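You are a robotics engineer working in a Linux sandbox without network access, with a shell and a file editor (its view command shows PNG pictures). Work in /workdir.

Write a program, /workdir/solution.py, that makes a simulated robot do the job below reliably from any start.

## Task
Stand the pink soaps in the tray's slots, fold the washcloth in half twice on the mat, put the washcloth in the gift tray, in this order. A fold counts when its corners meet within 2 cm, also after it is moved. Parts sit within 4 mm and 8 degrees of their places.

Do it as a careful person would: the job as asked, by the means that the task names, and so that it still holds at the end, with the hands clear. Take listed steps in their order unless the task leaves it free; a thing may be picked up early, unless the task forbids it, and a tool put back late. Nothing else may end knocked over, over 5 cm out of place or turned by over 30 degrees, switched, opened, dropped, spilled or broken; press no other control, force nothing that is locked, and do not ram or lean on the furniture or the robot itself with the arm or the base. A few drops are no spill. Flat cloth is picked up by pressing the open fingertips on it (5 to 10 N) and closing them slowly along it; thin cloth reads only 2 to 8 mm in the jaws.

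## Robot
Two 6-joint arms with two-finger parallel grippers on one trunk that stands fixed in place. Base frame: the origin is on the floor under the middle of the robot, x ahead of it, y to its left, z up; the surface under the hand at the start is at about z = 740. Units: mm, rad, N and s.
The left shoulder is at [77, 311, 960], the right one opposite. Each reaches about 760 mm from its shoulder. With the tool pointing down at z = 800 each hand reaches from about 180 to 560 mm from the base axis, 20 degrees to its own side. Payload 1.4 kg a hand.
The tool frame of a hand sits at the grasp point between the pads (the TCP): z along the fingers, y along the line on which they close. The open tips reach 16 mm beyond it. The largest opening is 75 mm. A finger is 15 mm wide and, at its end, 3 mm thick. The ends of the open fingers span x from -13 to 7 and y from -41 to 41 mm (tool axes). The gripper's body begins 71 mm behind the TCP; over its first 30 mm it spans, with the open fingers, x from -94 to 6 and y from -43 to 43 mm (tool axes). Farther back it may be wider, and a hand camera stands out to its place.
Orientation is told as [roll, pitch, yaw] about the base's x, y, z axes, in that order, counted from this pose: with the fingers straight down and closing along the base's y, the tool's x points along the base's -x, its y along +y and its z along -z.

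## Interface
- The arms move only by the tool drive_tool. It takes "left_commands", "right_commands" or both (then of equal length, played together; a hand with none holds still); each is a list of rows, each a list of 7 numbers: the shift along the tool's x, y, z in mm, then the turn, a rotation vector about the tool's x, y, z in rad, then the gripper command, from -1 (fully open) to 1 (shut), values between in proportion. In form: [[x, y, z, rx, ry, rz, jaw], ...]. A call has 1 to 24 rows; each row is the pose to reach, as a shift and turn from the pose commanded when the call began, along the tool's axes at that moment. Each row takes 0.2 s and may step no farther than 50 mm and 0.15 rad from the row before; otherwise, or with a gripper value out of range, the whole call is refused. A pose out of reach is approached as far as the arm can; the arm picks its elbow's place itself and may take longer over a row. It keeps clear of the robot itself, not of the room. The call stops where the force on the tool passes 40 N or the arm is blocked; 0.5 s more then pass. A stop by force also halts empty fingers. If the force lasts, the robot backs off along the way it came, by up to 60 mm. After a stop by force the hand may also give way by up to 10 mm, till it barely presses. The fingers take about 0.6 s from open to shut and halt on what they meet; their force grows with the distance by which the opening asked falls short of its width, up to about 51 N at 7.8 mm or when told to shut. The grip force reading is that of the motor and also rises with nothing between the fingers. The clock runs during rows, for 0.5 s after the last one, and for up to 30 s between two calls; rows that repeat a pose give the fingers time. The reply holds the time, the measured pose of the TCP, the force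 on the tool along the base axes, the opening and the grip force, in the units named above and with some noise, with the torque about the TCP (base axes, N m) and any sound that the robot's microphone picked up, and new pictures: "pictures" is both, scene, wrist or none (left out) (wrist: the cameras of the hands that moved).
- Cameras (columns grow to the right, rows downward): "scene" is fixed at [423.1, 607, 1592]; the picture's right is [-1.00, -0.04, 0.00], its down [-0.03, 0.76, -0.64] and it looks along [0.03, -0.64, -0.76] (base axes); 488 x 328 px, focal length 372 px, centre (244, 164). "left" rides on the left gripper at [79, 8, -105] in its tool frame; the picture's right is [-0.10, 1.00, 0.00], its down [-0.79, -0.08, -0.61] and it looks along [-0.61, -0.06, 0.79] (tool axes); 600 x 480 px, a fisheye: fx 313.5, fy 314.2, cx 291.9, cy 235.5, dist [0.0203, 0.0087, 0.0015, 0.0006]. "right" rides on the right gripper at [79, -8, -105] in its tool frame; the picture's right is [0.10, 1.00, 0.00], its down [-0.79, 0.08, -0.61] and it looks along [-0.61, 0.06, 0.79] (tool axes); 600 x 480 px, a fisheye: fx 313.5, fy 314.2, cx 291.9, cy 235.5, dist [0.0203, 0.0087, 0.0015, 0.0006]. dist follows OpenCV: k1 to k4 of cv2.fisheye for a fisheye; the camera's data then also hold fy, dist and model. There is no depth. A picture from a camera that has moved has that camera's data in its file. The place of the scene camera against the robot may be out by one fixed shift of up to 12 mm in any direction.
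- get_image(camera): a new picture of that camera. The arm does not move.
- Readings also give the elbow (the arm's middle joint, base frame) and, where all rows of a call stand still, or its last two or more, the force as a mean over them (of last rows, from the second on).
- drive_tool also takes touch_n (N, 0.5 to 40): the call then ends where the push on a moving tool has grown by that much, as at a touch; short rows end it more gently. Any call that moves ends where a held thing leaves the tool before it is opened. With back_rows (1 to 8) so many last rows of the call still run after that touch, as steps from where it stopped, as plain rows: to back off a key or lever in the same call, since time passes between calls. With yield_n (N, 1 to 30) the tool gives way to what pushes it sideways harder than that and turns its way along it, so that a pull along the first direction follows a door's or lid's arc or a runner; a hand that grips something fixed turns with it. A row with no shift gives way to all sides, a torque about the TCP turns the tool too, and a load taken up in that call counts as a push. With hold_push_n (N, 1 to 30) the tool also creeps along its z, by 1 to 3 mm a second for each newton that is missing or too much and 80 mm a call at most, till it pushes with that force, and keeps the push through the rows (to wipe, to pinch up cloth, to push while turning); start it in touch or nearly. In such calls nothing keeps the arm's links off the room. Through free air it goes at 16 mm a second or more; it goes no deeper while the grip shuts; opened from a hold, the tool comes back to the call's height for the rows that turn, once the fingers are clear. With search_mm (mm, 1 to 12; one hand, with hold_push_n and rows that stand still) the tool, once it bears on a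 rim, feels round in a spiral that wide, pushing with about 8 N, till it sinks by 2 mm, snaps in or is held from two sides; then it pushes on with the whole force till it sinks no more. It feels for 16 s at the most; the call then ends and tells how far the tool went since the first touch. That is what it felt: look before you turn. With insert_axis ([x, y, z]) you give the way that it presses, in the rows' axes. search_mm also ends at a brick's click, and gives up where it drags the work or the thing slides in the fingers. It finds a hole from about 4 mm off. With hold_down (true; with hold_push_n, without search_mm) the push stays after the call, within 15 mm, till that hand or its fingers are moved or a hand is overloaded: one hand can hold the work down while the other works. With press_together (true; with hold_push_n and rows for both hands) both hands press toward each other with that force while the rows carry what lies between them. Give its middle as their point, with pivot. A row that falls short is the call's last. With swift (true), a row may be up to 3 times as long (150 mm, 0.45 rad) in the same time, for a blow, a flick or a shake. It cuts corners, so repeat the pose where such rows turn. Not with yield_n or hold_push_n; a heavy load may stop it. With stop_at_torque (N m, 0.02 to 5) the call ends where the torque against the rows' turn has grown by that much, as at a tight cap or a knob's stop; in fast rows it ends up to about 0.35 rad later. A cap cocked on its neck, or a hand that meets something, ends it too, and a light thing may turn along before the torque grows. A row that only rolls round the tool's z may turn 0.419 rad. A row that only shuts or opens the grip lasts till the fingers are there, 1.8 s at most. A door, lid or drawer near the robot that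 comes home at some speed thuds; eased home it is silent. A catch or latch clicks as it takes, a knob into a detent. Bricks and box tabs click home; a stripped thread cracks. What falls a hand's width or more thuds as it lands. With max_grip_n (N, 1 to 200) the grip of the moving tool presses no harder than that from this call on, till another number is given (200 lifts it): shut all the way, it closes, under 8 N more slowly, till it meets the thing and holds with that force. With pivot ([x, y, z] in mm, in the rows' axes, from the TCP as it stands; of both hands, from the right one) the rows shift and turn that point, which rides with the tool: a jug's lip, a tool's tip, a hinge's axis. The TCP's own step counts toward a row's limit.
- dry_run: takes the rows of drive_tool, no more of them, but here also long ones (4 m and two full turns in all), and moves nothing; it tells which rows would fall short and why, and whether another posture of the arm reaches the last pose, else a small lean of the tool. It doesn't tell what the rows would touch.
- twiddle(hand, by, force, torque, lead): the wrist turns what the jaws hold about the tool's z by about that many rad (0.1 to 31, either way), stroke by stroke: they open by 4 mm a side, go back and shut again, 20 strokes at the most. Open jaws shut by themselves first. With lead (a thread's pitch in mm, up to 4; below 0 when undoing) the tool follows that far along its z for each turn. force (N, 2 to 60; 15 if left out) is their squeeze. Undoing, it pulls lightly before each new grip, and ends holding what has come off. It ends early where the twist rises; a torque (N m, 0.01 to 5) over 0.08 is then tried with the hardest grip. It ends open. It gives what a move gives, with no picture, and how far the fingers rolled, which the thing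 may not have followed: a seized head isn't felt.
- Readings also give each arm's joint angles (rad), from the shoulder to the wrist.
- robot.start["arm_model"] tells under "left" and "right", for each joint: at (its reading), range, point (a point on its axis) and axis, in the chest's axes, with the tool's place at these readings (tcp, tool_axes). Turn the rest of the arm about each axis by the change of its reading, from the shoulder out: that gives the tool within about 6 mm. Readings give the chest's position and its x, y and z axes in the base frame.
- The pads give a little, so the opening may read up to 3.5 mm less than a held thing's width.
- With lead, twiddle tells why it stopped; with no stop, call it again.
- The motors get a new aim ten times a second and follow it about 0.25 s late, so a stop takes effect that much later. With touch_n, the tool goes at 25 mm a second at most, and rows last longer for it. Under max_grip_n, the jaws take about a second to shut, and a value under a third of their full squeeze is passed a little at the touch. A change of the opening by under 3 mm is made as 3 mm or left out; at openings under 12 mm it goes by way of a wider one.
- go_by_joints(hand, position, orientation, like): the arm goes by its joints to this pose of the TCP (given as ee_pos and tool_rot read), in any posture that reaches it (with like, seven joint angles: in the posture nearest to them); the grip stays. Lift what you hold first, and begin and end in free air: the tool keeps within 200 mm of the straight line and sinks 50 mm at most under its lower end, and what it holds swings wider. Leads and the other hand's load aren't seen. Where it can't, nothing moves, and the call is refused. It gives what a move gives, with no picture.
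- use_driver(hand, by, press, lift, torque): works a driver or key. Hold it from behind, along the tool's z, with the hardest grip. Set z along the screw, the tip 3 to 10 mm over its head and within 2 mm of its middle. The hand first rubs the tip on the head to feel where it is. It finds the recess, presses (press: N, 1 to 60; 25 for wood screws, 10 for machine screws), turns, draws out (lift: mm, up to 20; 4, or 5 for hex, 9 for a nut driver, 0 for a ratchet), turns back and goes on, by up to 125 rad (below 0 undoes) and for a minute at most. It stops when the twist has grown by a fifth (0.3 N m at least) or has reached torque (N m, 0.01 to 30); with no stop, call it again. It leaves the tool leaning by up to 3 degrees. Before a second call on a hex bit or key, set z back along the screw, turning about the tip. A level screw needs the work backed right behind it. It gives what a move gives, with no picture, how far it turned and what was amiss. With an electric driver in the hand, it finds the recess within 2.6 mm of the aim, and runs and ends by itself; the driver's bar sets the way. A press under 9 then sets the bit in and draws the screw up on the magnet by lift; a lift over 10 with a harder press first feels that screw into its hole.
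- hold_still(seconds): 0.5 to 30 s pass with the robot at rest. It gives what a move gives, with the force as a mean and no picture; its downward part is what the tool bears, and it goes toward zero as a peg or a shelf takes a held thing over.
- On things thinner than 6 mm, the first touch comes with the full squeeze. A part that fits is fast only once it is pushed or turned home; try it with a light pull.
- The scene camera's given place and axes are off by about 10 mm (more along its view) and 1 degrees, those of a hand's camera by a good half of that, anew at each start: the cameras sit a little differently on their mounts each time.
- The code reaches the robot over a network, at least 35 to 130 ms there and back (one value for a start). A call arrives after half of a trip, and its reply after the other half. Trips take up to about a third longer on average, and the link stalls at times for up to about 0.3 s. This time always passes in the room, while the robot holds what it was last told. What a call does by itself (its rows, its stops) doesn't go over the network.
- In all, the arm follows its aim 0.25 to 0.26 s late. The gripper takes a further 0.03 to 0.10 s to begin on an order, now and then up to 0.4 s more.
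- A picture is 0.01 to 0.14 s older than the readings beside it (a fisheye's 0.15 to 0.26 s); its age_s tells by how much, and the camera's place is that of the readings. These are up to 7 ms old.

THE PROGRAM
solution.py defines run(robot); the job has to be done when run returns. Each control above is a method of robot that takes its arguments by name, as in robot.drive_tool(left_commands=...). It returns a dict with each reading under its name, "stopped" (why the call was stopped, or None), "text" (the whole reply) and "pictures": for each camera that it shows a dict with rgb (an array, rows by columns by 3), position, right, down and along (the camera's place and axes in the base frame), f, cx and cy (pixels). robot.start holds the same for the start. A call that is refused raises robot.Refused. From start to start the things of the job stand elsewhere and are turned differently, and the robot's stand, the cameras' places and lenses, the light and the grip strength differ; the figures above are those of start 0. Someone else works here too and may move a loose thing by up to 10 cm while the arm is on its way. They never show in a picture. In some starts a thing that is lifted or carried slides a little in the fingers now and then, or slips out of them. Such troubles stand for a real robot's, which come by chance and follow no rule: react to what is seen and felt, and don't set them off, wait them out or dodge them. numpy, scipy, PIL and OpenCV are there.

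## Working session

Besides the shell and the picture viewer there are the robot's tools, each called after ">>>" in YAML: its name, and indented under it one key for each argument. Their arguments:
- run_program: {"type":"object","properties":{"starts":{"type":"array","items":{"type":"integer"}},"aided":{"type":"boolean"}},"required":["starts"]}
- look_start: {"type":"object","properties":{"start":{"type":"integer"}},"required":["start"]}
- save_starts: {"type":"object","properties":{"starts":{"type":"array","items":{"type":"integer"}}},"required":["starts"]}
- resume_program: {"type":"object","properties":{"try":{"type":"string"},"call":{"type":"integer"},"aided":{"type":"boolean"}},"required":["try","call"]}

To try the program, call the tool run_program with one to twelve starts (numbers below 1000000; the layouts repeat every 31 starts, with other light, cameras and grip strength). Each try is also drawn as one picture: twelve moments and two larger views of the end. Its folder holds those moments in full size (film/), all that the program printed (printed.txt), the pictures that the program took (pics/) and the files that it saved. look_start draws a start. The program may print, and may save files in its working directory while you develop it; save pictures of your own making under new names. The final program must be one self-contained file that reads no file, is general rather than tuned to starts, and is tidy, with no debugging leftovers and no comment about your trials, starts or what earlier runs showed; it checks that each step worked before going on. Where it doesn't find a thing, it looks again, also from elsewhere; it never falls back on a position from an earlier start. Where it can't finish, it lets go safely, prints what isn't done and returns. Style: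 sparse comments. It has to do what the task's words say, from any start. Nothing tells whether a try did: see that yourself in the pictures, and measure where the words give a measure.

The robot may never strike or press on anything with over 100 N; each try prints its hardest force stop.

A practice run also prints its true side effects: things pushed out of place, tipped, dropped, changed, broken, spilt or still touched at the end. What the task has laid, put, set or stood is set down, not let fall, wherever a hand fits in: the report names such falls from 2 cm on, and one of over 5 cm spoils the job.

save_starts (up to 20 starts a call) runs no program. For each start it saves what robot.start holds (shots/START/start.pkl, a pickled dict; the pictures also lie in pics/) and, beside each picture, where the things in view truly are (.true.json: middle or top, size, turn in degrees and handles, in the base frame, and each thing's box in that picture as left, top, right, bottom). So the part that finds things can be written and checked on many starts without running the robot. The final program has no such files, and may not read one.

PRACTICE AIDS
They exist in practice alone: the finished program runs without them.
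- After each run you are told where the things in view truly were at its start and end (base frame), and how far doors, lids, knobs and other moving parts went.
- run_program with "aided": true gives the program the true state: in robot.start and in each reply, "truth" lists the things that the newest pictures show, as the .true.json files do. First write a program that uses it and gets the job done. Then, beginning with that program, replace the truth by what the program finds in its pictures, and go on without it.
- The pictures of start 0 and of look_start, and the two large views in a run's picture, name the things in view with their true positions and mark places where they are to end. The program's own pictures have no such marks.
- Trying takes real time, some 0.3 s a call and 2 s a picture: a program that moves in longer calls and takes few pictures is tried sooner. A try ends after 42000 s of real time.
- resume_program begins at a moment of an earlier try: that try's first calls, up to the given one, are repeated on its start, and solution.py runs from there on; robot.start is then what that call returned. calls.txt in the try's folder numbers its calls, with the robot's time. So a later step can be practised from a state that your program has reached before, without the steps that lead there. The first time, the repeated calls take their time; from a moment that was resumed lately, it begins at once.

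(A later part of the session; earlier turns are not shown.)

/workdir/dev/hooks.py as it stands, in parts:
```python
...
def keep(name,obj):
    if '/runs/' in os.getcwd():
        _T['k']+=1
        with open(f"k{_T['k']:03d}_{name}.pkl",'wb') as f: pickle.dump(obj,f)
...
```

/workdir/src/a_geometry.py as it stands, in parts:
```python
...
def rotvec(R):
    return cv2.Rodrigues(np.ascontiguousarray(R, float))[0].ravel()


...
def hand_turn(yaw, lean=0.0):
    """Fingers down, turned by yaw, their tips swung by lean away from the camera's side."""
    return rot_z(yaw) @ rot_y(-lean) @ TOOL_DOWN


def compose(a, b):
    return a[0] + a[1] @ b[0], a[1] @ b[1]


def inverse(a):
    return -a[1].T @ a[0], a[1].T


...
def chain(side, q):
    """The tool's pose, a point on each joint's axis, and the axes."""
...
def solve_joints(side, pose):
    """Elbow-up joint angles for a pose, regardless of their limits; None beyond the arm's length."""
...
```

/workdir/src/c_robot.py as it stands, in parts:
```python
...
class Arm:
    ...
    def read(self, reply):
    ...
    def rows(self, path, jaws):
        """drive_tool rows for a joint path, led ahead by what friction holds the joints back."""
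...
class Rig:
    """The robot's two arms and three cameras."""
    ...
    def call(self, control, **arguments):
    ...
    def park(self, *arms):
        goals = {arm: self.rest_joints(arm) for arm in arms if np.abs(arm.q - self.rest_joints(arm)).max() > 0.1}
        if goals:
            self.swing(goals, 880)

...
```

```bash
cd /workdir; cat exp/cl.py; cat dev/hooks.py; cat dev/st.py; cat dev/lib.py; cat dev/build.py; cat dev/mont.py
```

```text
def tip_pose(point,yaw,lean):
    R=hand_turn(yaw,lean); tip=np.array([0.,0,16]); low=min((R@[x,0,16])[2] for x in (-8,7))
    p=np.array(point,float)-R@tip; p[2]=point[2]-low
    return p,R
def best_pose(rig,arm,point,closing,others={}):
    best=None
    for flip in (0,np.pi):
        for lean in np.radians(np.arange(-20,56,5)):
            yaw=wrap(closing-np.pi/2+flip); pose=tip_pose(point,yaw,lean); q=arm.joints(pose); m=joint_margin(q)
            if m<0.05: continue
            g=rig.gap({**others,arm:q})
            c=abs(lean)+3*max(0,0.35-m)+max(0,40-g)/20+0.15*abs(q[5])+2*max(0,0.9-q[2])
            if best is None or c<best[0]: best=(c,yaw,lean,m,g)
    note(arm.name,'pose',np.round(point),best and np.array([best[0],np.degrees(best[1]),np.degrees(best[2]),best[3],best[4]]))
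    return best[1],best[2]
def pinch(rig,arms,opening=50,force=7,tag=None,rows=8):
    poses={a:tip_pose(*v) for a,v in arms.items()}
    rig.swing({a:a.joints(shifted(p,[0,0,70])) for a,p in poses.items()},850,{a:opening for a in poses})
    near={a:shifted(p,[0,0,14]) for a,p in poses.items()}
    rig.follow({a:[p] for a,p in near.items()}); rig.settle(near,2,1)
    rig.follow({a:[shifted(p,[0,0,2])] for a,p in poses.items()})
    rig.nudge({a:[[0,0,-force/0.45*k/3] for k in (1,2,3,3)] for a in poses})
    if tag: shot(rig,tag+'_pressed')
    r=rig.nudge({a:np.zeros((rows+2,3)) for a in poses},{a:list(np.linspace(opening,14,rows+1)[1:])+[0,0] for a in poses}); note('grip',[(r[a.name+'_width'],r[a.name+'_gripper_force']) for a in poses])
    if tag: shot(rig,tag+'_closed')
    rig.nudge({a:[[0,0,force/0.45*k/2] for k in (1,2)] for a in poses})
    rig.follow({a:[shifted(p,[0,0,25])] for a,p in poses.items()})
    r=rig.nudge({a:[[0,0,0]] for a in poses}); note('grip',[(r[a.name+'_width'],r[a.name+'_gripper_force']) for a in poses])
def corners(rig,mat):
    rig.picture('scene'); t=truth('washcloth')[0]
    off=at_height(mat[0]-min(([x,y,0] for x,y in [(a,b) for a in (388,438,488) for b in (-90,-40,10)]+[(423,-338),(387,-303)]),key=lambda p:norm(p-at_height(mat[0],0))),0)
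    return np.array(t['own_corners'])+off,np.array(t['centre'])+off
def rolled(point,yaw,lean,out,roll):
    R=rot(np.cross(UP,out)*roll)@hand_turn(yaw,lean); low=min((R@[x,0,16])[2] for x in (-8,7))
    p=np.array(point,float)-R@[0,0,16]; p[2]=point[2]-low
    return p,R
def sweep(rig,a,anchor,out,opening,yaw,lean,force=7,rows=3,roll=0.0,tag=None,drag=0):
    p=rolled(anchor+out*opening/2+UP*opening/2*np.sin(roll),yaw,lean,out,roll)
    rig.swing({a:a.joints(shifted(p,[0,0,70]))},850,{a:opening})
    rig.follow({a:[shifted(p,[0,0,20])]}); rig.settle({a:shifted(p,[0,0,20])},2,1)
    rig.follow({a:[shifted(p,[0,0,2])]})
    rig.nudge({a:[[0,0,-force/0.45*k/2] for k in (1,2)]})
    if tag: shot(rig,tag+'_pressed')
    w=np.r_[np.linspace(opening,14,rows+1)[1:],0,0]; sh=-(out+UP*np.sin(roll))*((opening-np.maximum(w,8))/2+drag*np.minimum(np.arange(1,len(w)+1)/2,1))[:,None]
    r=rig.nudge({a:sh},{a:list(w)})
    if r['stopped']: r=rig.nudge({a:np.zeros((2,3))},{a:[0,0]})
    note('grip',a.width,r[a.name+'_gripper_force'])
    if tag: shot(rig,tag+'_closed')
    rig.nudge({a:[[0,0,force/0.45]]})
def rel(rig,mat,s,d,ref=2):
    C=corners(rig,mat)[0]; D=C-C[ref]
    far=max(norm((a-b)[:2]) for a in C for b in C)
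    return np.int32(np.round(np.c_[D@-s,D@-d,C[:,2]-MAT_Z])).tolist(),'max %.0f'%far
def look_from(rig,arm,target,yaw,lean,dist):
    R=hand_turn(yaw,lean); aim=R@unit([-0.45,0,0.89]); pose=(target-aim*dist-R@arm.eye()[0],R)
    q=arm.joints(pose)
    if joint_margin(q)<0.02: note('no view',yaw,lean); return False
    rig.swing({arm:q},850,{arm:75}); return True
def adjust(rig,mat,a,P,yaw,lean,move,top,s,d,opening=32,force=3,lift=12,tag='adj'):
    p=tip_pose(at_height(P,top),yaw,lean)
    rig.swing({a:a.joints(shifted(p,[0,0,60]))},850,{a:opening})
    rig.follow({a:[shifted(p,[0,0,14])]}); rig.settle({a:shifted(p,[0,0,14])},2,1)
    rig.follow({a:[shifted(p,[0,0,-force/0.45])]}); note('pressed',a.pose[0]-p[0],rel(rig,mat,s,d))
    r=rig.nudge({a:np.zeros((4,3))},{a:[opening/2+5,10,0,0]})
    if r['stopped']: r=rig.nudge({a:np.zeros((2,3))},{a:[0,0]})
    note('closed',a.width,r[a.name+'_gripper_force'],a.pose[0]-p[0],rel(rig,mat,s,d))
    p0=at_height(a.pose[0],p[0][2]),p[1]
    rig.follow({a:[shifted(p0,[0,0,lift]),shifted(p0,move+[0,0,lift]),shifted(p0,move+[0,0,2])]},10); note('moved',a.width,a.pose[0]-p0[0],rel(rig,mat,s,d)); shot(rig,tag+'moved',(a.name,))
    rig.set_jaws({a:opening+5},1)
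    rig.follow({a:[shifted(p0,move+[0,0,60])]}); note('done',rel(rig,mat,s,d)); shot(rig,tag+'done',(a.name,))
def carry(rig,mat,a,s,d,E,length,g=48,short=15,side=0,lean=0.3,roll=0.14):
    yaw=heading(-d)
    sweep(rig,a,E-g*s,s,62,yaw,lean,roll=roll,force=8,drag=0)
    r=length/2-g-4
    pts=[(length/2-4-r*np.cos(t),r*np.sin(t)) for t in np.radians([25,55,90,125,150])]+[(length-g-short,24)]
    rig.follow({a:[rolled(E-u*s-d*side*u/length+[0,0,z],yaw,lean+0.1*u/250,s,roll) for u,z in pts]},20); note('carried',rel(rig,mat,s,d))
    rig.set_jaws({a:40},1)
    rig.follow({a:[shifted(a.pose,[0,0,90]-20*s)]}); shot(rig,'up',(a.name,)); note('folded',rel(rig,mat,s,d))
def capture(rig,mat,a,target,tag,dist=190):
    out=[]; yaw=heading(target-arm_base(a.side))
    for lean in np.arange(-0.2,0.7,0.1):
        R=hand_turn(yaw,lean); base=target-R@unit([-0.28,0,0.96])*dist-R@a.eye()[0]
        poses=[(base+rot_z(yaw)@[x,y,0],R) for x,y in ((0,0),(0,50),(35,0),(0,-50),(-45,0))]
        if min(a.margin(p) for p in poses)>0.05: break
    for p in poses:
        rig.swing({a:a.joints(p)},800,{a:75}); pic=rig.picture(a.name)
        pose=a.camera_pose(given_pose(pic),a.q,a.way[0]); out.append((pic,pose,a.white,rig.hidden_by_fingers(a,pic,pose)))
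    keep('views_'+tag,(out,corners(rig,mat)[0],target))
def transfer(rig,mat,a,E,out,goal,turn,g=58,opening=75,roll=0.2,force=10,lean=0.1,lean2=0.3,side=1):
    yaw=heading(side*np.cross(UP,out)); s=-out; d=np.cross(UP,s)
    sweep(rig,a,E-g*out,out,opening,yaw,lean,roll=roll,force=force); note('gripped',rel(rig,mat,s,d))
    P=E-(g-8)*out; out2=rot_z(turn)@out; Q=goal+out2*(70-(g-8))
    rig.follow({a:[rolled(P+[0,0,50]-out*10,yaw,lean,out,roll),rolled(P+[0,0,150]-out*30,yaw,lean,out,roll)]},20); note(a.width,rel(rig,mat,s,d))
    rig.follow({a:[rolled(Q+[0,0,140]-out2*75,yaw+turn,lean2,out2,roll)]},20)
    rig.follow({a:[rolled(Q+[0,0,z]-out2*u,yaw+turn,lean2,out2,roll) for u,z in ((65,100),(35,60),(0,25),(0,8))]},15)
    s=-out2; d=np.cross(UP,s); note(a.width,rel(rig,mat,s,d))
    rig.set_jaws({a:50},2); note('open',rel(rig,mat,s,d))
    rig.follow({a:[shifted(a.pose,[0,0,100])]}); shot(rig,'done',(a.name,)); note('done',rel(rig,mat,s,d))
    return s,d
def fold1(rig,mat,dl,dr,shift=38,lift=150,lay=((-5,115),(25,90),(75,50),(100,12))):
    L,R=rig.arms
    C,_=corners(rig,mat); s=unit(at_height(C[0]-C[1],0)); d=np.cross(UP,s)
    P={L:at_height(C[0]+dl*d-15*s,MAT_Z),R:at_height(C[1]+dr*d+20*s,MAT_Z)}
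    yaw={a:heading(-a.side*s) for a in P}
    pinch(rig,{a:(P[a],yaw[a],0.15) for a in P},opening=45,rows=2)
    def go(pts,step=22):
        rig.follow({a:[tip_pose(P[a]+u*d+v*s+[0,0,z],yaw[a],0.25) for u,v,z in pts] for a in rig.arms},step)
    go([(0,0,90),(0,0,lift),(-15,shift,lift)]); go([(u,shift,z) for u,z in lay])
    rig.set_jaws({a:45 for a in rig.arms},1)
    rig.follow({a:[shifted(a.pose,[0,0,100])] for a in rig.arms})
    C,_=corners(rig,mat); s=unit(at_height(C[3]-C[2],0)); d=np.cross(UP,s); note('half',rel(rig,mat,s,d))
    return s,d
def carry2(rig,mat,a,s,d,E,length,g=48,short=15,lean=0.3,roll=0.14,zend=10,opening=62,wide=60):
    yaw=heading(-d)
    sweep(rig,a,E-g*s,s,opening,yaw,lean,roll=roll,force=8,drag=0); note('gripped',(E-a.pose[0]-a.pose[1]@[0,0,16])@s,rel(rig,mat,s,d))
    r=length/2-g-4; P=lambda u,z: rolled(E-u*s+[0,0,z],yaw,lean+0.1*u/250,s,roll); u=length-g-short
    pts=[(length/2-4-r*np.cos(t),r*np.sin(t)) for t in np.radians([25,55,90,125,150])]+[(u,28),(u,zend)]
    rig.follow({a:[P(*p) for p in pts]},20); note('carried',(E-a.pose[0]-a.pose[1]@[0,0,16])@s,a.pose[0][2],rel(rig,mat,s,d)); shot(rig,'carried',(a.name,))
    w=np.linspace(8,wide,5)[1:]; rig.nudge({a:-(s+UP*np.sin(roll)*-1)*((w-8)/2)[:,None]},{a:list(w)}); note('open',rel(rig,mat,s,d)); shot(rig,'open',(a.name,))
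    rig.follow({a:[shifted(a.pose,[0,0,30]-5*s),shifted(a.pose,[0,0,90]-20*s)]}); shot(rig,'up',(a.name,)); note('folded',rel(rig,mat,s,d))
def tug(rig,mat,a,P,yaw,lean,move,top,s,d,opening=34,forces=(5,7,9),lift=14,tag='tug',drop=6):
    p=tip_pose(at_height(P,top),yaw,lean)
    rig.swing({a:a.joints(shifted(p,[0,0,60]))},850,{a:opening})
    for force in forces:
        a.jaw=opening
        rig.follow({a:[shifted(p,[0,0,14])]}); rig.settle({a:shifted(p,[0,0,14])},2,1)
        rig.follow({a:[shifted(p,[0,0,-force/0.45])]}); note('pressed',force,a.pose[0]-p[0],a.force)
        r=rig.nudge({a:np.zeros((4,3))},{a:[opening/2+5,10,0,0]})
        if r['stopped']: r=rig.nudge({a:np.zeros((2,3))},{a:[0,0]})
        note('closed',a.width,r[a.name+'_gripper_force'],a.pose[0]-p[0],rel(rig,mat,s,d))
        p0=at_height(a.pose[0],p[0][2]),p[1]
        rig.follow({a:[shifted(p0,[0,0,lift])]}); note('lifted',a.width)
        if a.width>2: break
    rig.follow({a:[shifted(p0,move+[0,0,lift]),shifted(p0,move+[0,0,drop])]},10); note('moved',a.width,a.pose[0]-p0[0],rel(rig,mat,s,d)); shot(rig,tag+'moved',(a.name,))
    rig.set_jaws({a:opening+5},1)
    rig.follow({a:[shifted(p0,move+[0,0,60])]}); note('done',rel(rig,mat,s,d)); shot(rig,tag+'done',(a.name,))
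def carry3(rig,mat,a,s,d,E,length,u,g=48,lean=0.3,roll=0.14,zend=26,opening=62,drag=8):
    yaw=heading(-d)
    sweep(rig,a,E-g*s,s,opening,yaw,lean,roll=roll,force=8,drag=drag); note('gripped',(E-a.pose[0]-a.pose[1]@[0,0,16])@s,(a.pose[0]+a.pose[1]@[0,0,16]-E)@d,rel(rig,mat,s,d))
    r=length/2-g-4; P=lambda u,z: rolled(E-u*s+[0,0,z],yaw,lean+0.1*u/250,s,roll)
    pts=[(length/2-4-r*np.cos(t),r*np.sin(t)) for t in np.radians([25,55,90,125,150])]+[(u,zend)]
    rig.follow({a:[P(*p) for p in pts]},20); note('carried',(E-a.pose[0]-a.pose[1]@[0,0,16])@s,(a.pose[0]+a.pose[1]@[0,0,16]-E)@d,rel(rig,mat,s,d))
    rig.set_jaws({a:40},1)
    rig.follow({a:[shifted(a.pose,[0,0,90]-20*s)]}); shot(rig,'up',(a.name,)); note('folded',rel(rig,mat,s,d))
def square(rig,mat,a,s,d,across=55,g=58,opening=75,roll=0.2,force=10,lean=0.1,lift=30):
    C,_=corners(rig,mat); lead=max((C-C[2])@-s); E=at_height(C[2]+across*d-(lead-10)*s,MAT_Z); out=-s; yaw=heading(np.cross(UP,out))
    sweep(rig,a,E-g*out,out,opening,yaw,lean,roll=roll,force=force); note('sq gripped',rel(rig,mat,s,d)); P=E-(g-8)*out
    rig.follow({a:[rolled(P+[0,0,z],yaw,lean,out,roll) for z in (lift,8)]},15)
    rig.set_jaws({a:50},2); rig.follow({a:[shifted(a.pose,[0,0,100])]}); shot(rig,'squared',(a.name,)); note('squared',rel(rig,mat,s,d))
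def into_tray(rig,mat,a,s,d):
    C,_=corners(rig,mat); off=C[2]-truth('washcloth')[0]['own_corners'][2]; lead=max((C-C[2])@-s)
    return transfer(rig,mat,a,at_height(C[2]+55*d-(lead-10)*s,MAT_Z),-s,at_height(off+[500,-289,0],745),wrap(np.radians(-12-90)-heading(-s)))
import pickle, os, time
np.set_printoptions(precision=2,suppress=True,linewidth=220)
_T={'t':0.0,'n':0,'k':0}
def note(*a):
    s=' '.join(f'{x:.2f}' if isinstance(x,(float,np.floating)) else str(x) for x in a)
    if '/runs/' in os.getcwd():
        with open('log.txt','a') as f: f.write(f"[{_T['n']} {_T['t']:.0f}s] {s}\n")
    else: print(s)
def keep(name,obj):
    if '/runs/' in os.getcwd():
        _T['k']+=1
        with open(f"k{_T['k']:03d}_{name}.pkl",'wb') as f: pickle.dump(obj,f)
def bgr(view): return np.clip(view.rgb[:,:,::-1]*190/view.level,0,255).astype(np.uint8)
def show_fit(fit,k=2,crop=False):
    out=[]
    for v in dict.fromkeys(m[0] for m in fit.marks):
        im=cv2.resize(bgr(v),None,fx=k,fy=k,interpolation=cv2.INTER_CUBIC)
        for m in fit.marks:
            if m[0] is not v: continue
            for a,b,f in zip(*m[1:]):
                if np.abs(a).max()>2000: continue
                cv2.circle(im,tuple(np.int32((a*k+(k-1)/2)*8)),7,(0,255,0) if f else (255,80,0),-1,cv2.LINE_AA,3)
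                if f: cv2.circle(im,tuple(np.int32((b*k+(k-1)/2)*8)),5,(0,0,255),-1,cv2.LINE_AA,3)
        if crop:
            P=np.vstack([m[1] for m in fit.marks if m[0] is v]); c=np.int32((P.min(0)+P.max(0))/2*k); r=int(crop*k)
            c=np.clip(c,0,im.shape[1::-1]); im=np.pad(im,((r,r),(r,r),(0,0)))[c[1]:c[1]+2*r,c[0]:c[0]+2*r]
        out.append(im)
    return out
def snap(name,im):
    if '/runs/' in os.getcwd():
        _T['k']+=1; cv2.imwrite(f"d{_T['k']:03d}_{name}.jpg",im,[cv2.IMWRITE_JPEG_QUALITY,88])
def calibrated(robot):
    rig=Rig(robot); key='/workdir/ck/cal_%s.pkl'%('_'.join('%.1f'%v for v in rig.scene_pose[0]))
    if os.path.exists(key):
        d=pickle.load(open(key,'rb'))
        for a in rig.arms: a.__dict__.update(d[a.name])
        rig.scene_pose,rig.scene_white,mat=d['scene']
        for a in rig.arms:
            if robot.start[a.name+'_gripper_force']>15: a.jaw=0
        if robot.start['time_s']<1: rig.set_jaws({a:75 for a in rig.arms},1); rig.park(*rig.arms)
    else:
        mat=Survey(rig).run()
        d={a.name:{k:getattr(a,k) for k in ('errors','white','hidden','tips','mounts')} for a in rig.arms}; d['scene']=(rig.scene_pose,rig.scene_white,mat)
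        pickle.dump(d,open(key,'wb'))
    return rig,mat
def truth(name,key=None):
    return [t for t in (_T.get('truth') or []) if t['name']==name and (key is None or key in t)]
def shot(rig,tag,cams=('scene','left','right')):
    ims=[]
    for c in cams[::-1]:
        im=rig.picture(c)['rgb'][:,:,::-1]
        if c=='scene': im=cv2.resize(im[40:,90:400],None,fx=480/288,fy=480/288,interpolation=cv2.INTER_CUBIC)[:480]
        else: im=im[:400,60:540]; im=np.pad(im,((0,80),(0,0),(0,0)))
        ims.append(np.clip(im*(200/np.percentile(im,90)),0,255).astype(np.uint8))
    im=np.ascontiguousarray(np.hstack(ims[::-1])); cv2.putText(im,tag,(5,20),0,0.7,(0,0,255),2); snap(tag,im)
    t=truth('washcloth')
    note(tag,*[(a.name[0],np.round(a.pose[0]).astype(int).tolist(),round(a.width,1),np.round(a.force).astype(int).tolist()) for a in rig.arms],*([np.int32(t[0]['own_corners']).tolist(),t[0].get('lies_open'),t[0].get('top_z')] if t else []))
exec(open('/workdir/dev/lib.py').read())
def texture(view):
    g=np.log(view.grey+2); h=cv2.GaussianBlur(g,(0,0),0.7)-cv2.GaussianBlur(g,(0,0),2.5)
    return (h/np.sqrt(cv2.GaussianBlur(h*h,(0,0),2.0)+0.004**2)).astype(np.float32)
def relief(views,grid,heights,window=2.2):
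    layers=[np.dstack([texture(v)*v.open,v.open,v.yellow()*v.open]) for v in views]
    costs=[]
    for z in heights:
        pts=grid.points(z); S=np.array([v.look_up(l,pts) for v,l in zip(views,layers)])
        t,o,y=S[...,0],S[...,1],S[...,2]
        blur=lambda x: cv2.GaussianBlur(x,(0,0),window/grid.step)
        n=o.sum(0); energy=(t*t).sum(0)
        ncc=blur(t.sum(0)**2-energy)/(blur(energy*np.maximum(n-1,0))+0.3)
        frac=y.sum(0)/np.maximum(n,1)
        costs.append(ncc-1.0*(1-frac))
    costs=np.array(costs); best=costs.argmax(0)
    return heights[best],costs.max(0),costs
if __name__=='__main__':
    ims=[]
    for f in sys.argv[1:]:
        out,C,target=pickle.load(open(glob.glob(f)[0],'rb'))
        views=[View(*o) for o in out]; grid=Grid(target,np.array([75,75]),0.6); t0=time.time()
        H,Q,_=relief(views,grid,np.arange(743,790,1.0)); print(time.time()-t0)
        im=cv2.applyColorMap(np.uint8(np.clip((H-742)*6,0,255)),cv2.COLORMAP_TURBO); im[Q<0.2]=0
        k=2; im=cv2.resize(im,None,fx=k,fy=k,interpolation=cv2.INTER_NEAREST)
        for i,c in enumerate(C):
            p=np.int32((c[:2]-grid.origin)/grid.step*k)[::-1]; cv2.circle(im,tuple(map(int,p)),4,(255,255,255),1); cv2.putText(im,str(i),tuple(map(int,p+6)),0,0.5,(255,255,255))
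        v=views[0]; o=cv2.resize(v.look_up(bgr(v),grid.points(target[2]+5)),None,fx=k,fy=k)
        ims.append(np.vstack([im,o]))
    sheet(ims,len(ims),0.75)
import glob,pickle,json,time,os,sys
for _f in sorted(glob.glob('/workdir/src/*.py')): exec(compile(open(_f).read(),_f,'exec'))
exec(compile(open('/workdir/dev/hooks.py').read(),'hooks','exec'))
np.set_printoptions(precision=2,suppress=True,linewidth=220)
def things(s):
    o={}
    for c in ['scene','right','left']:
        for t in json.load(open(f'/workdir/shots/{s%31}/pics/000_{c}.true.json'))['things']: o[(t['name'],tuple(t.get('centre',t.get('top'))))]=t
    return list(o.values())
def sheet(ims,n,f=1.0,name='out/a.png'):
    h=max(i.shape[0] for i in ims); w=max(i.shape[1] for i in ims)
    ims=[np.pad(i if i.ndim==3 else np.dstack([i]*3),((0,h-i.shape[0]),(0,w-i.shape[1]),(0,0))) for i in ims]
    while len(ims)%n: ims.append(ims[0]*0)
    im=np.vstack([np.hstack(ims[i:i+n]) for i in range(0,len(ims),n)]).astype(np.uint8)
    cv2.imwrite('/workdir/'+name,cv2.resize(im,None,fx=f,fy=f,interpolation=cv2.INTER_AREA if f<1 else cv2.INTER_CUBIC))
import sys,glob,re
mode=sys.argv[1] if len(sys.argv)>1 else 'dev'
parts=[open(f).read() for f in sorted(glob.glob('/workdir/src/*.py'))]
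src=''.join(parts)
if mode=='final':
    src='\n'.join(l for l in src.split('\n') if not l.rstrip().endswith('#dev')).rstrip()+'\n'
else:
    src+='\n'+open('/workdir/dev/hooks.py').read()
    if mode!='dev': src+='\n'+open(mode).read()
compile(src,'solution.py','exec'); open('/workdir/solution.py','w').write(src)
import sys,glob,cv2,numpy as np
# mont.py rundir-glob pattern ncols scale
fs=sorted(glob.glob(f'/workdir/runs/{sys.argv[1]}/{sys.argv[2]}')); n=int(sys.argv[3]); f=float(sys.argv[4])
if len(sys.argv)>5: fs=eval('fs['+sys.argv[5]+']')
ims=[cv2.imread(x) for x in fs]
h=max(i.shape[0] for i in ims); w=max(i.shape[1] for i in ims)
ims=[np.pad(i,((0,h-i.shape[0]),(0,w-i.shape[1]),(0,0))) for i in ims]
while len(ims)%n: ims.append(ims[0]*0)
im=np.vstack([np.hstack(ims[i:i+n]) for i in range(0,len(ims),n)])
cv2.imwrite('/workdir/out/a.png',cv2.resize(im,None,fx=f,fy=f,interpolation=cv2.INTER_AREA)); print(len(fs),im.shape)
```

View /workdir/start0/pics/000_scene.png

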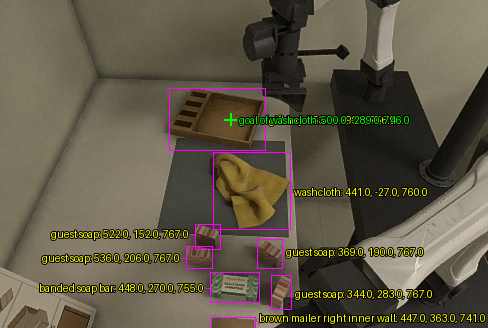

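```bash
cd /workdir; cat exp/e2.py; cat exp/e4.py; python3 -c "
import json
d=json.load(open('shots/0/pics/000_scene.true.json'))
for t in d['things']: print(t)
print([k for k in d])
"; ls runs; ls exp
```

```text
def run(robot):
    rig=Rig(robot); rig.park(rig.left); arm=rig.right; out=[]
    for p,yaw,lean in (([480,-200,850],0.3,0.0),([640,-250,850],0.2,0.55)):
        r=rig.call('go_by_joints',hand='right',position=p,orientation=[0,-lean,yaw])
        q0=solve_joints(-1,(np.array(p,float),hand_turn(yaw,lean))); qc=q0.copy()
        def go(qs):
            nonlocal qc
            back=inverse(chain(-1,qc)[0]); rows=[]
            for q in qs:
                a,R=compose(back,chain(-1,q)[0]); rows.append([*a,*rotvec(R),-1])
            rig.call('drive_tool',right_commands=rows); qc=qs[-1]; out.append((qc-q0,arm.q-q0))
        sg=np.array([1,1,-1,1,1,1])
        for k in list(range(0,36,3))+list(range(36,-30,-3))+list(range(-30,6,3)): go([q0+sg*k*1e-3])
        rng=np.random.default_rng(0)
        for k in range(8):
            go([q0+rng.uniform(-.04,.04,6)]); go([q0]); go([q0]*4)
        for k in range(8):
            go([q0+rng.uniform(-.04,.04,6)]); go([q0+sg*a*np.array([10,22,20,20,14,14])*1e-3*(-1)**i for i,a in enumerate([1,1,.85,.7,.55,.4,.2,0])])
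    keep('id',out)
exec(open('/workdir/exp/cl.py').read())
def run(robot):
    rig,mat=calibrated(robot); L,R=rig.arms
    def go(x,z,w,lean,y=-30,step=20,yaw=1.2):
        rig.follow({a:[tip_pose([x,y+a.side*w/2,z],-a.side*yaw,lean)] for a in rig.arms},step); shot(rig,f'x{x}z{z}w{w}',('scene','right'))
    go(570,990,205,0.65,yaw=0.9)
    go(550,930,205,0.6,yaw=0.9)
    go(470,860,205,0.5,yaw=1.0)
    go(380,780,205,0.4)
    go(360,748,205,0.3,yaw=0.9)
    rig.set_jaws({a:40 for a in rig.arms},2); shot(rig,'open',('scene','right'))
    rig.follow({a:[shifted(a.pose,[-10,a.side*20,90])] for a in rig.arms}); shot(rig,'up',('scene','right'))
    rig.park(L,R); shot(rig,'end',('scene','right'))
{'name': 'gift tray', 'centre': [533.0, -296.0, 756.0], 'size': [260.0, 208.0, 30.0], 'yaw': -12.0, 'tilt': 1, 'foot_top_z': [740.0, 772.0], 'box': [169, 88, 265, 150]}
{'name': 'guest soap', 'centre': [344.0, 283.0, 767.0], 'size': [54.0, 24.0, 54.0], 'yaw': -115.0, 'tilt': 0, 'foot_top_z': [740.0, 794.0], 'box': [271, 275, 291, 309]}
{'name': 'guest soap', 'centre': [536.0, 206.0, 767.0], 'size': [54.0, 24.0, 54.0], 'yaw': -7.0, 'tilt': 0, 'foot_top_z': [740.0, 794.0], 'box': [186, 246, 212, 268]}
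{'name': 'guest soap', 'centre': [369.0, 190.0, 767.0], 'size': [54.0, 24.0, 54.0], 'yaw': -35.0, 'tilt': 0, 'foot_top_z': [740.0, 794.0], 'box': [257, 239, 282, 268]}
{'name': 'guest soap', 'centre': [522.0, 152.0, 767.0], 'size': [54.0, 24.0, 54.0], 'yaw': 161.0, 'tilt': 0, 'foot_top_z': [740.0, 794.0], 'box': [195, 224, 220, 249]}
{'name': 'washcloth', 'centre': [441.0, -27.0, 760.0], 'corners': [[518.0, -118.0, 767.0], [516.0, -23.0, 752.0], [392.0, 100.0, 747.0], [309.0, -40.0, 754.0]], 'top_z': 798.0, 'own_corners': [[454.0, -25.0, 745.0], [529.0, -109.0, 745.0], [321.0, -20.0, 745.0], [446.0, 112.0, 746.0]], 'lies_open': 0.4, 'box': [213, 152, 290, 229]}
{'name': 'mat', 'top': [488.0, -40.0, 742.0], 'size': [340.0, 340.0], 'yaw': -90.0}
{'name': 'gift tray', 'top': [500.0, -289.0, 746.0], 'size': [180.0, 196.0], 'yaw': -12.0}
{'name': 'brown mailer right front ear', 'centre': [369.0, 433.0, 741.0], 'handles': [[373.0, 416.0, 741.0]], 'moves': 'turns', 'axis': [-1.0, 0.0, 0.0], 'pivot': [367.0, 455.0, 741.0], 'now': -0.0, 'shut_open': [90.0, 0.0]}
{'name': 'brown mailer front wall', 'centre': [368.0, 540.0, 741.0], 'moves': 'turns', 'axis': [0.0, 1.0, 0.0], 'pivot': [396.0, 540.0, 741.0], 'now': 0.0, 'shut_open': [90.0, 0.0]}
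{'name': 'brown mailer right outer wall', 'centre': [447.0, 424.0, 741.0], 'moves': 'turns', 'axis': [-1.0, 0.0, 0.0], 'pivot': [447.0, 452.0, 741.0], 'now': -0.0, 'shut_open': [90.0, 0.0]}
{'name': 'brown mailer right wall top', 'centre': [447.0, 393.0, 741.0], 'moves': 'turns', 'axis': [-1.0, 0.0, 0.0], 'pivot': [447.0, 397.0, 741.0], 'now': -0.0, 'shut_open': [90.0, 0.0]}
{'name': 'brown mailer', 'centre': [447.0, 540.0, 741.0], 'size': [176.0, 103.0, 3.0], 'yaw': -90.0, 'tilt': 0, 'foot_top_z': [740.0, 743.0]}
{'name': 'brown mailer right inner wall', 'centre': [447.0, 363.0, 741.0], 'handles': [[447.0, 344.0, 741.0]], 'moves': 'turns', 'axis': [-1.0, 0.0, 0.0], 'pivot': [447.0, 390.0, 741.0], 'now': -0.0, 'shut_open': [90.0, 0.0], 'box': [211, 317, 255, 328]}
{'name': 'brown mailer left front ear', 'centre': [369.0, 647.0, 741.0], 'handles': [[373.0, 664.0, 741.0]], 'moves': 'turns', 'axis': [1.0, 0.0, 0.0], 'pivot': [367.0, 625.0, 741.0], 'now': -0.0, 'shut_open': [90.0, 0.0]}
{'name': 'banded soap bar', 'centre': [448.0, 270.0, 755.0], 'size': [105.0, 51.0, 30.0], 'yaw': -4.0, 'tilt': 0, 'foot_top_z': [740.0, 770.0], 'box': [210, 272, 259, 302]}
['time_s', 'things']
003_start0
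004_start27
004_start58
005_start12
005_start15
005_start4
006_start12
007_start0
008_start0
009_start0
010_start0
011_start0
012_start0
013_start0
014_start0
015_start0
016_start0
017_start0
018_start0
019_start0
020_start0
021_start0
022_start0
023_start0
024_start0
025_start0
026_start0
027_start0
cl.py
e1.py
e10.py
e11.py
e12.py
e13.py
e14.py
e15.py
e16.py
e2.py
e3.py
e4.py
e5.py
e6.py
e7.py
e8.py
e9.py
```

```bash
cd /workdir; cat > exp/e17.py <<'EOF'
def run(robot):
    rig=Rig(robot); rig.park(rig.left); arm=rig.right; out=[]; rng=np.random.default_rng(0)
    qc=None
    def go(qs,tag,jaw=-1,**kw):
        nonlocal qc
        back=inverse(chain(-1,qc)[0]); rows=[]
        for q in qs:
            a,R=compose(back,chain(-1,q)[0]); rows.append([*a,*rotvec(R),jaw])
        r=rig.call('drive_tool',right_commands=rows,**kw); qc=qs[-1]
        out.append((tag,qc,arm.q,{k:v for k,v in r.items() if k.startswith('right') or k in('text','stopped','time_s')}))
    for p,yaw,lean in (([610,-100,850],0.3,0.3),([330,-480,850],-0.3,0.0)):
        r=rig.call('go_by_joints',hand='right',position=p,orientation=[0,-lean,yaw])
        R=hand_turn(yaw,lean); p=np.array(p,float)
        qc=q0=solve_joints(-1,(p,R))
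        go([q0]*3,'init')
        for k in range(12): go([q0+rng.uniform(-.04,.04,6)]*3,'free')
        Q=lambda d: solve_joints(-1,(p+d,R))
        go([Q([0,0,z]) for z in (-20,-45,-70)],'down')
        for z in (-80,-88,-96,-104,-112,-120,-128,-120,-112,-104,-96,-88,-80,-70): go([Q([0,0,z])]*3,'press')
        go([Q([0,0,z]) for z in (-80,-90,-100,-110,-120,-130)],'touch',touch_n=6)
        out.append(('after',qc,arm.q,{k:v for k,v in rig.call('hold_still',seconds=1).items() if k!='pictures'}))
        r=rig.call('drive_tool',right_commands=[[0,0,-25,0,0,0,-1],[0,0,-50,0,0,0,-1]]+[[0,0,-80,0,0,0,-1]]*3)
        out.append(('lift80',qc,arm.q,{k:v for k,v in r.items() if k!='pictures'}))
    keep('id',out)
EOF
python3 dev/build.py exp/e17.py
```

```text
(no output)
```

>>> run_program:
  starts: [0]
  aided: true

```text
start 0: the program crashed; ended at 2 s after 5 calls; force stops 0; side effects: none; picture: runs/028_start0/film.png
truly, at the start (base frame, mm): gift tray middle [533.0, -296.0, 756.0], turned -12.0 degrees; guest soap middle [344.0, 283.0, 767.0], turned -115.0 degrees; guest soap middle [536.0, 206.0, 767.0], turned -7.0 degrees; guest soap middle [369.0, 190.0, 767.0], turned -35.0 degrees; guest soap middle [522.0, 152.0, 767.0], turned 161.0 degrees; washcloth middle [441.0, -27.0, 760.0], its own corners [[454.0, -25.0, 745.0], [529.0, -109.0, 745.0], [321.0, -20.0, 745.0], [446.0, 112.0, 746.0]], 40% lying open; mat top [488.0, -40.0, 742.0], turned -90.0 degrees; gift tray top [500.0, -289.0, 746.0], turned -12.0 degrees; brown mailer right front ear middle [369.0, 433.0, 741.0], turned to -0.0 degrees (shut 90.0, open 0.0); brown mailer front wall middle [368.0, 540.0, 741.0], turned to 0.0 degrees (shut 90.0, open 0.0); brown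 mailer right outer wall middle [447.0, 424.0, 741.0], turned to -0.0 degrees (shut 90.0, open 0.0); brown mailer right wall top middle [447.0, 393.0, 741.0], turned to -0.0 degrees (shut 90.0, open 0.0); brown mailer middle [447.0, 540.0, 741.0], turned -90.0 degrees; brown mailer right inner wall middle [447.0, 363.0, 741.0], turned to -0.0 degrees (shut 90.0, open 0.0); brown mailer left front ear middle [369.0, 647.0, 741.0], turned to -0.0 degrees (shut 90.0, open 0.0); banded soap bar middle [448.0, 270.0, 755.0], turned -4.0 degrees
truly, at the end (base frame, mm): gift tray middle [533.0, -296.0, 756.0], turned -12.0 degrees; guest soap middle [344.0, 283.0, 767.0], turned -115.0 degrees; guest soap middle [536.0, 206.0, 767.0], turned -7.0 degrees; guest soap middle [369.0, 190.0, 767.0], turned -35.0 degrees; guest soap middle [522.0, 152.0, 767.0], turned 161.0 degrees; washcloth middle [441.0, -27.0, 760.0], its own corners [[454.0, -25.0, 745.0], [529.0, -109.0, 745.0], [321.0, -20.0, 745.0], [446.0, 112.0, 746.0]], 40% lying open; mat top [488.0, -40.0, 742.0], turned -90.0 degrees; gift tray top [500.0, -289.0, 746.0], turned -12.0 degrees; brown mailer right front ear middle [369.0, 433.0, 741.0], turned to -0.0 degrees (shut 90.0, open 0.0); brown mailer front wall middle [368.0, 540.0, 741.0], turned to 0.0 degrees (shut 90.0, open 0.0); brown mailer right wall top middle [447.0, 393.0, 741.0], turned to -0.0 degrees (shut 90.0, open 0.0); brown mailer right inner wall middle [447.0, 363.0, 741.0], turned to -0.0 degrees (shut 90.0, open 0.0); brown mailer right outer wall middle [447.0, 424.0, 741.0], turned to -0.0 degrees (shut 90.0, open 0.0); banded soap bar middle [448.0, 270.0, 755.0], turned -4.0 degrees; brown mailer middle [447.0, 540.0, 741.0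], turned -90.0 degrees; brown mailer right back ear middle [525.0, 433.0, 741.0], turned to 0.0 degrees (shut 90.0, open 0.0)
truly, parts that move: brown mailer right front ear turns from 90 (shut) to 0 (open) degrees: -0 at the start, -0 to -0 on the way, -0 at the end; brown mailer front wall turns from 90 (shut) to 0 (open) degrees: 0 at the start, 0 to 0 on the way, 0 at the end; brown mailer right outer wall turns from 90 (shut) to 0 (open) degrees: -0 at the start, -0 to -0 on the way, -0 at the end; brown mailer right wall top turns from 90 (shut) to 0 (open) degrees: -0 at the start, -0 to -0 on the way, -0 at the end; brown mailer right inner wall turns from 90 (shut) to 0 (open) degrees: -0 at the start, -0 to -0 on the way, -0 at the end; brown mailer left front ear turns from 90 (shut) to 0 (open) degrees: -0 at the start, -0 to -0 on the way, -0 at the end; brown mailer right back ear turns from 90 (shut) to 0 (open) degrees: 0 at the start, 0 to 0 on the way, 0 at the end
Traceback (most recent call last):
  File "solution.py", line 984, in run
    r=rig.call('go_by_joints',hand='right',position=p,orientation=[0,-lean,yaw])
  File "solution.py", line 672, in call
    reply = getattr(self.robot, control)(**arguments)
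Refused: it found no way there; nothing moved
```

```bash
cd /workdir; sed -i 's/(\[610,-100,850\],0.3,0.3)/([600,-130,850],0.3,0.5)/' exp/e17.py; python3 dev/build.py exp/e17.py
```

```text
(no output)
```

>>> run_program:
  starts: [0]
  aided: true

```text
start 0: the program crashed; ended at 6 s after 8 calls; force stops 0; side effects: none; picture: runs/029_start0/film.png
truly, at the start (base frame, mm): gift tray middle [533.0, -296.0, 756.0], turned -12.0 degrees; guest soap middle [344.0, 283.0, 767.0], turned -115.0 degrees; guest soap middle [536.0, 206.0, 767.0], turned -7.0 degrees; guest soap middle [369.0, 190.0, 767.0], turned -35.0 degrees; guest soap middle [522.0, 152.0, 767.0], turned 161.0 degrees; washcloth middle [441.0, -27.0, 760.0], its own corners [[454.0, -25.0, 745.0], [529.0, -109.0, 745.0], [321.0, -20.0, 745.0], [446.0, 112.0, 746.0]], 40% lying open; mat top [488.0, -40.0, 742.0], turned -90.0 degrees; gift tray top [500.0, -289.0, 746.0], turned -12.0 degrees; brown mailer right front ear middle [369.0, 433.0, 741.0], turned to -0.0 degrees (shut 90.0, open 0.0); brown mailer front wall middle [368.0, 540.0, 741.0], turned to 0.0 degrees (shut 90.0, open 0.0); brown mailer right outer wall middle [447.0, 424.0, 741.0], turned to -0.0 degrees (shut 90.0, open 0.0); brown mailer right wall top middle [447.0, 393.0, 741.0], turned to -0.0 degrees (shut 90.0, open 0.0); brown mailer middle [447.0, 540.0, 741.0], turned -90.0 degrees; brown mailer right inner wall middle [447.0, 363.0, 741.0], turned to -0.0 degrees (shut 90.0, open 0.0); brown mailer left front ear middle [369.0, 647.0, 741.0], turned to -0.0 degrees (shut 90.0, open 0.0); banded soap bar middle [448.0, 270.0, 755.0], turned -4.0 degrees
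truly, at the end (base frame, mm): gift tray middle [533.0, -296.0, 756.0], turned -12.0 degrees; guest soap middle [344.0, 283.0, 767.0], turned -115.0 degrees; guest soap middle [536.0, 206.0, 767.0], turned -7.0 degrees; guest soap middle [369.0, 190.0, 767.0], turned -35.0 degrees; guest soap middle [522.0, 152.0, 767.0], turned 161.0 degrees; washcloth middle [441.0, -27.0, 760.0], its own corners [[454.0, -25.0, 745.0], [529.0, -109.0, 745.0], [321.0, -20.0, 745.0], [446.0, 112.0, 746.0]], 40% lying open; mat top [488.0, -40.0, 742.0], turned -90.0 degrees; gift tray top [500.0, -289.0, 746.0], turned -12.0 degrees; brown mailer right front ear middle [369.0, 433.0, 741.0], turned to -0.0 degrees (shut 90.0, open 0.0); brown mailer front wall middle [368.0, 540.0, 741.0], turned to 0.0 degrees (shut 90.0, open 0.0); brown mailer right wall top middle [447.0, 393.0, 741.0], turned to -0.0 degrees (shut 90.0, open 0.0); brown mailer right inner wall middle [447.0, 363.0, 741.0], turned to -0.0 degrees (shut 90.0, open 0.0); brown mailer right outer wall middle [447.0, 424.0, 741.0], turned to -0.0 degrees (shut 90.0, open 0.0); banded soap bar middle [448.0, 270.0, 755.0], turned -4.0 degrees; brown mailer middle [447.0, 540.0, 741.0], turned -90.0 degrees; brown mailer right back ear middle [525.0, 433.0, 741.0], turned to 0.0 degrees (shut 90.0, open 0.0)
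truly, parts that move: brown mailer right front ear turns from 90 (shut) to 0 (open) degrees: -0 at the start, -0 to -0 on the way, -0 at the end; brown mailer front wall turns from 90 (shut) to 0 (open) degrees: 0 at the start, 0 to 0 on the way, 0 at the end; brown mailer right outer wall turns from 90 (shut) to 0 (open) degrees: -0 at the start, -0 to -0 on the way, -0 at the end; brown mailer right wall top turns from 90 (shut) to 0 (open) degrees: -0 at the start, -0 to -0 on the way, -0 at the end; brown mailer right inner wall turns from 90 (shut) to 0 (open) degrees: -0 at the start, -0 to -0 on the way, -0 at the end; brown mailer left front ear turns from 90 (shut) to 0 (open) degrees: -0 at the start, -0 to -0 on the way, -0 at the end; brown mailer right back ear turns from 90 (shut) to 0 (open) degrees: 0 at the start, 0 to 0 on the way, 0 at the end
Traceback (most recent call last):
  File "solution.py", line 988, in run
    for k in range(12): go([q0+rng.uniform(-.04,.04,6)]*3,'free')
                        ~~^^^^^^^^^^^^^^^^^^^^^^^^^^^^^^^^^^^^^^^
  File "solution.py", line 981, in go
    r=rig.call('drive_tool',right_commands=rows,**kw); qc=qs[-1]
  File "solution.py", line 672, in call
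    reply = getattr(self.robot, control)(**arguments)
Refused: row 1 steps farther than a row can; nothing moved
```

```bash
cd /workdir; python3 - <<'EOF'
s=open('exp/e17.py').read()
s=s.replace("        for q in qs:\n","        for q in ([qc+(qs[0]-qc)*t for t in (1/3,2/3)] if tag in('free','down') else [])+qs:\n")
open('exp/e17.py','w').write(s)
EOF
python3 dev/build.py exp/e17.py
```

```text
(no output)
```

>>> run_program:
  starts: [0]
  aided: true

```text
start 0: the program ran to its end; ended at 93 s after 68 calls; force stops 0; side effects: none; picture: runs/030_start0/film.png
truly, at the start (base frame, mm): gift tray middle [533.0, -296.0, 756.0], turned -12.0 degrees; guest soap middle [344.0, 283.0, 767.0], turned -115.0 degrees; guest soap middle [536.0, 206.0, 767.0], turned -7.0 degrees; guest soap middle [369.0, 190.0, 767.0], turned -35.0 degrees; guest soap middle [522.0, 152.0, 767.0], turned 161.0 degrees; washcloth middle [441.0, -27.0, 760.0], its own corners [[454.0, -25.0, 745.0], [529.0, -109.0, 745.0], [321.0, -20.0, 745.0], [446.0, 112.0, 746.0]], 40% lying open; mat top [488.0, -40.0, 742.0], turned -90.0 degrees; gift tray top [500.0, -289.0, 746.0], turned -12.0 degrees; brown mailer right front ear middle [369.0, 433.0, 741.0], turned to -0.0 degrees (shut 90.0, open 0.0); brown mailer front wall middle [368.0, 540.0, 741.0], turned to 0.0 degrees (shut 90.0, open 0.0); brown mailer right outer wall middle [447.0, 424.0, 741.0], turned to -0.0 degrees (shut 90.0, open 0.0); brown mailer right wall top middle [447.0, 393.0, 741.0], turned to -0.0 degrees (shut 90.0, open 0.0); brown mailer middle [447.0, 540.0, 741.0], turned -90.0 degrees; brown mailer right inner wall middle [447.0, 363.0, 741.0], turned to -0.0 degrees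 (shut 90.0, open 0.0); brown mailer left front ear middle [369.0, 647.0, 741.0], turned to -0.0 degrees (shut 90.0, open 0.0); banded soap bar middle [448.0, 270.0, 755.0], turned -4.0 degrees
truly, at the end (base frame, mm): gift tray middle [533.0, -296.0, 756.0], turned -12.0 degrees; guest soap middle [344.0, 283.0, 767.0], turned -115.0 degrees; guest soap middle [536.0, 206.0, 767.0], turned -7.0 degrees; guest soap middle [369.0, 190.0, 767.0], turned -35.0 degrees; guest soap middle [522.0, 152.0, 767.0], turned 161.0 degrees; washcloth middle [441.0, -27.0, 760.0], its own corners [[454.0, -25.0, 745.0], [529.0, -109.0, 745.0], [321.0, -20.0, 745.0], [446.0, 112.0, 746.0]], 40% lying open; mat top [488.0, -40.0, 742.0], turned -90.0 degrees; gift tray top [500.0, -289.0, 746.0], turned -12.0 degrees; brown mailer right front ear middle [369.0, 433.0, 741.0], turned to -0.0 degrees (shut 90.0, open 0.0); brown mailer front wall middle [368.0, 540.0, 741.0], turned to 0.0 degrees (shut 90.0, open 0.0); brown mailer right wall top middle [447.0, 393.0, 741.0], turned to -0.0 degrees (shut 90.0, open 0.0); brown mailer right inner wall middle [447.0, 363.0, 741.0], turned to -0.0 degrees (shut 90.0, open 0.0); brown mailer right outer wall middle [447.0, 424.0, 741.0], turned to -0.0 degrees (shut 90.0, open 0.0); banded soap bar middle [448.0, 270.0, 755.0], turned -4.0 degrees; brown mailer middle [447.0, 540.0, 741.0], turned -90.0 degrees; brown mailer right back ear middle [525.0, 433.0, 741.0], turned to 0.0 degrees (shut 90.0, open 0.0)
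truly, parts that move: brown mailer right front ear turns from 90 (shut) to 0 (open) degrees: -0 at the start, -0 to -0 on the way, -0 at the end; brown mailer front wall turns from 90 (shut) to 0 (open) degrees: 0 at the start, 0 to 0 on the way, 0 at the end; brown mailer right outer wall turns from 90 (shut) to 0 (open) degrees: -0 at the start, -0 to -0 on the way, -0 at the end; brown mailer right wall top turns from 90 (shut) to 0 (open) degrees: -0 at the start, -0 to -0 on the way, -0 at the end; brown mailer right inner wall turns from 90 (shut) to 0 (open) degrees: -0 at the start, -0 to -0 on the way, -0 at the end; brown mailer left front ear turns from 90 (shut) to 0 (open) degrees: -0 at the start, -0 to -0 on the way, -0 at the end; brown mailer right back ear turns from 90 (shut) to 0 (open) degrees: 0 at the start, 0 to 0 on the way, 0 at the end
```

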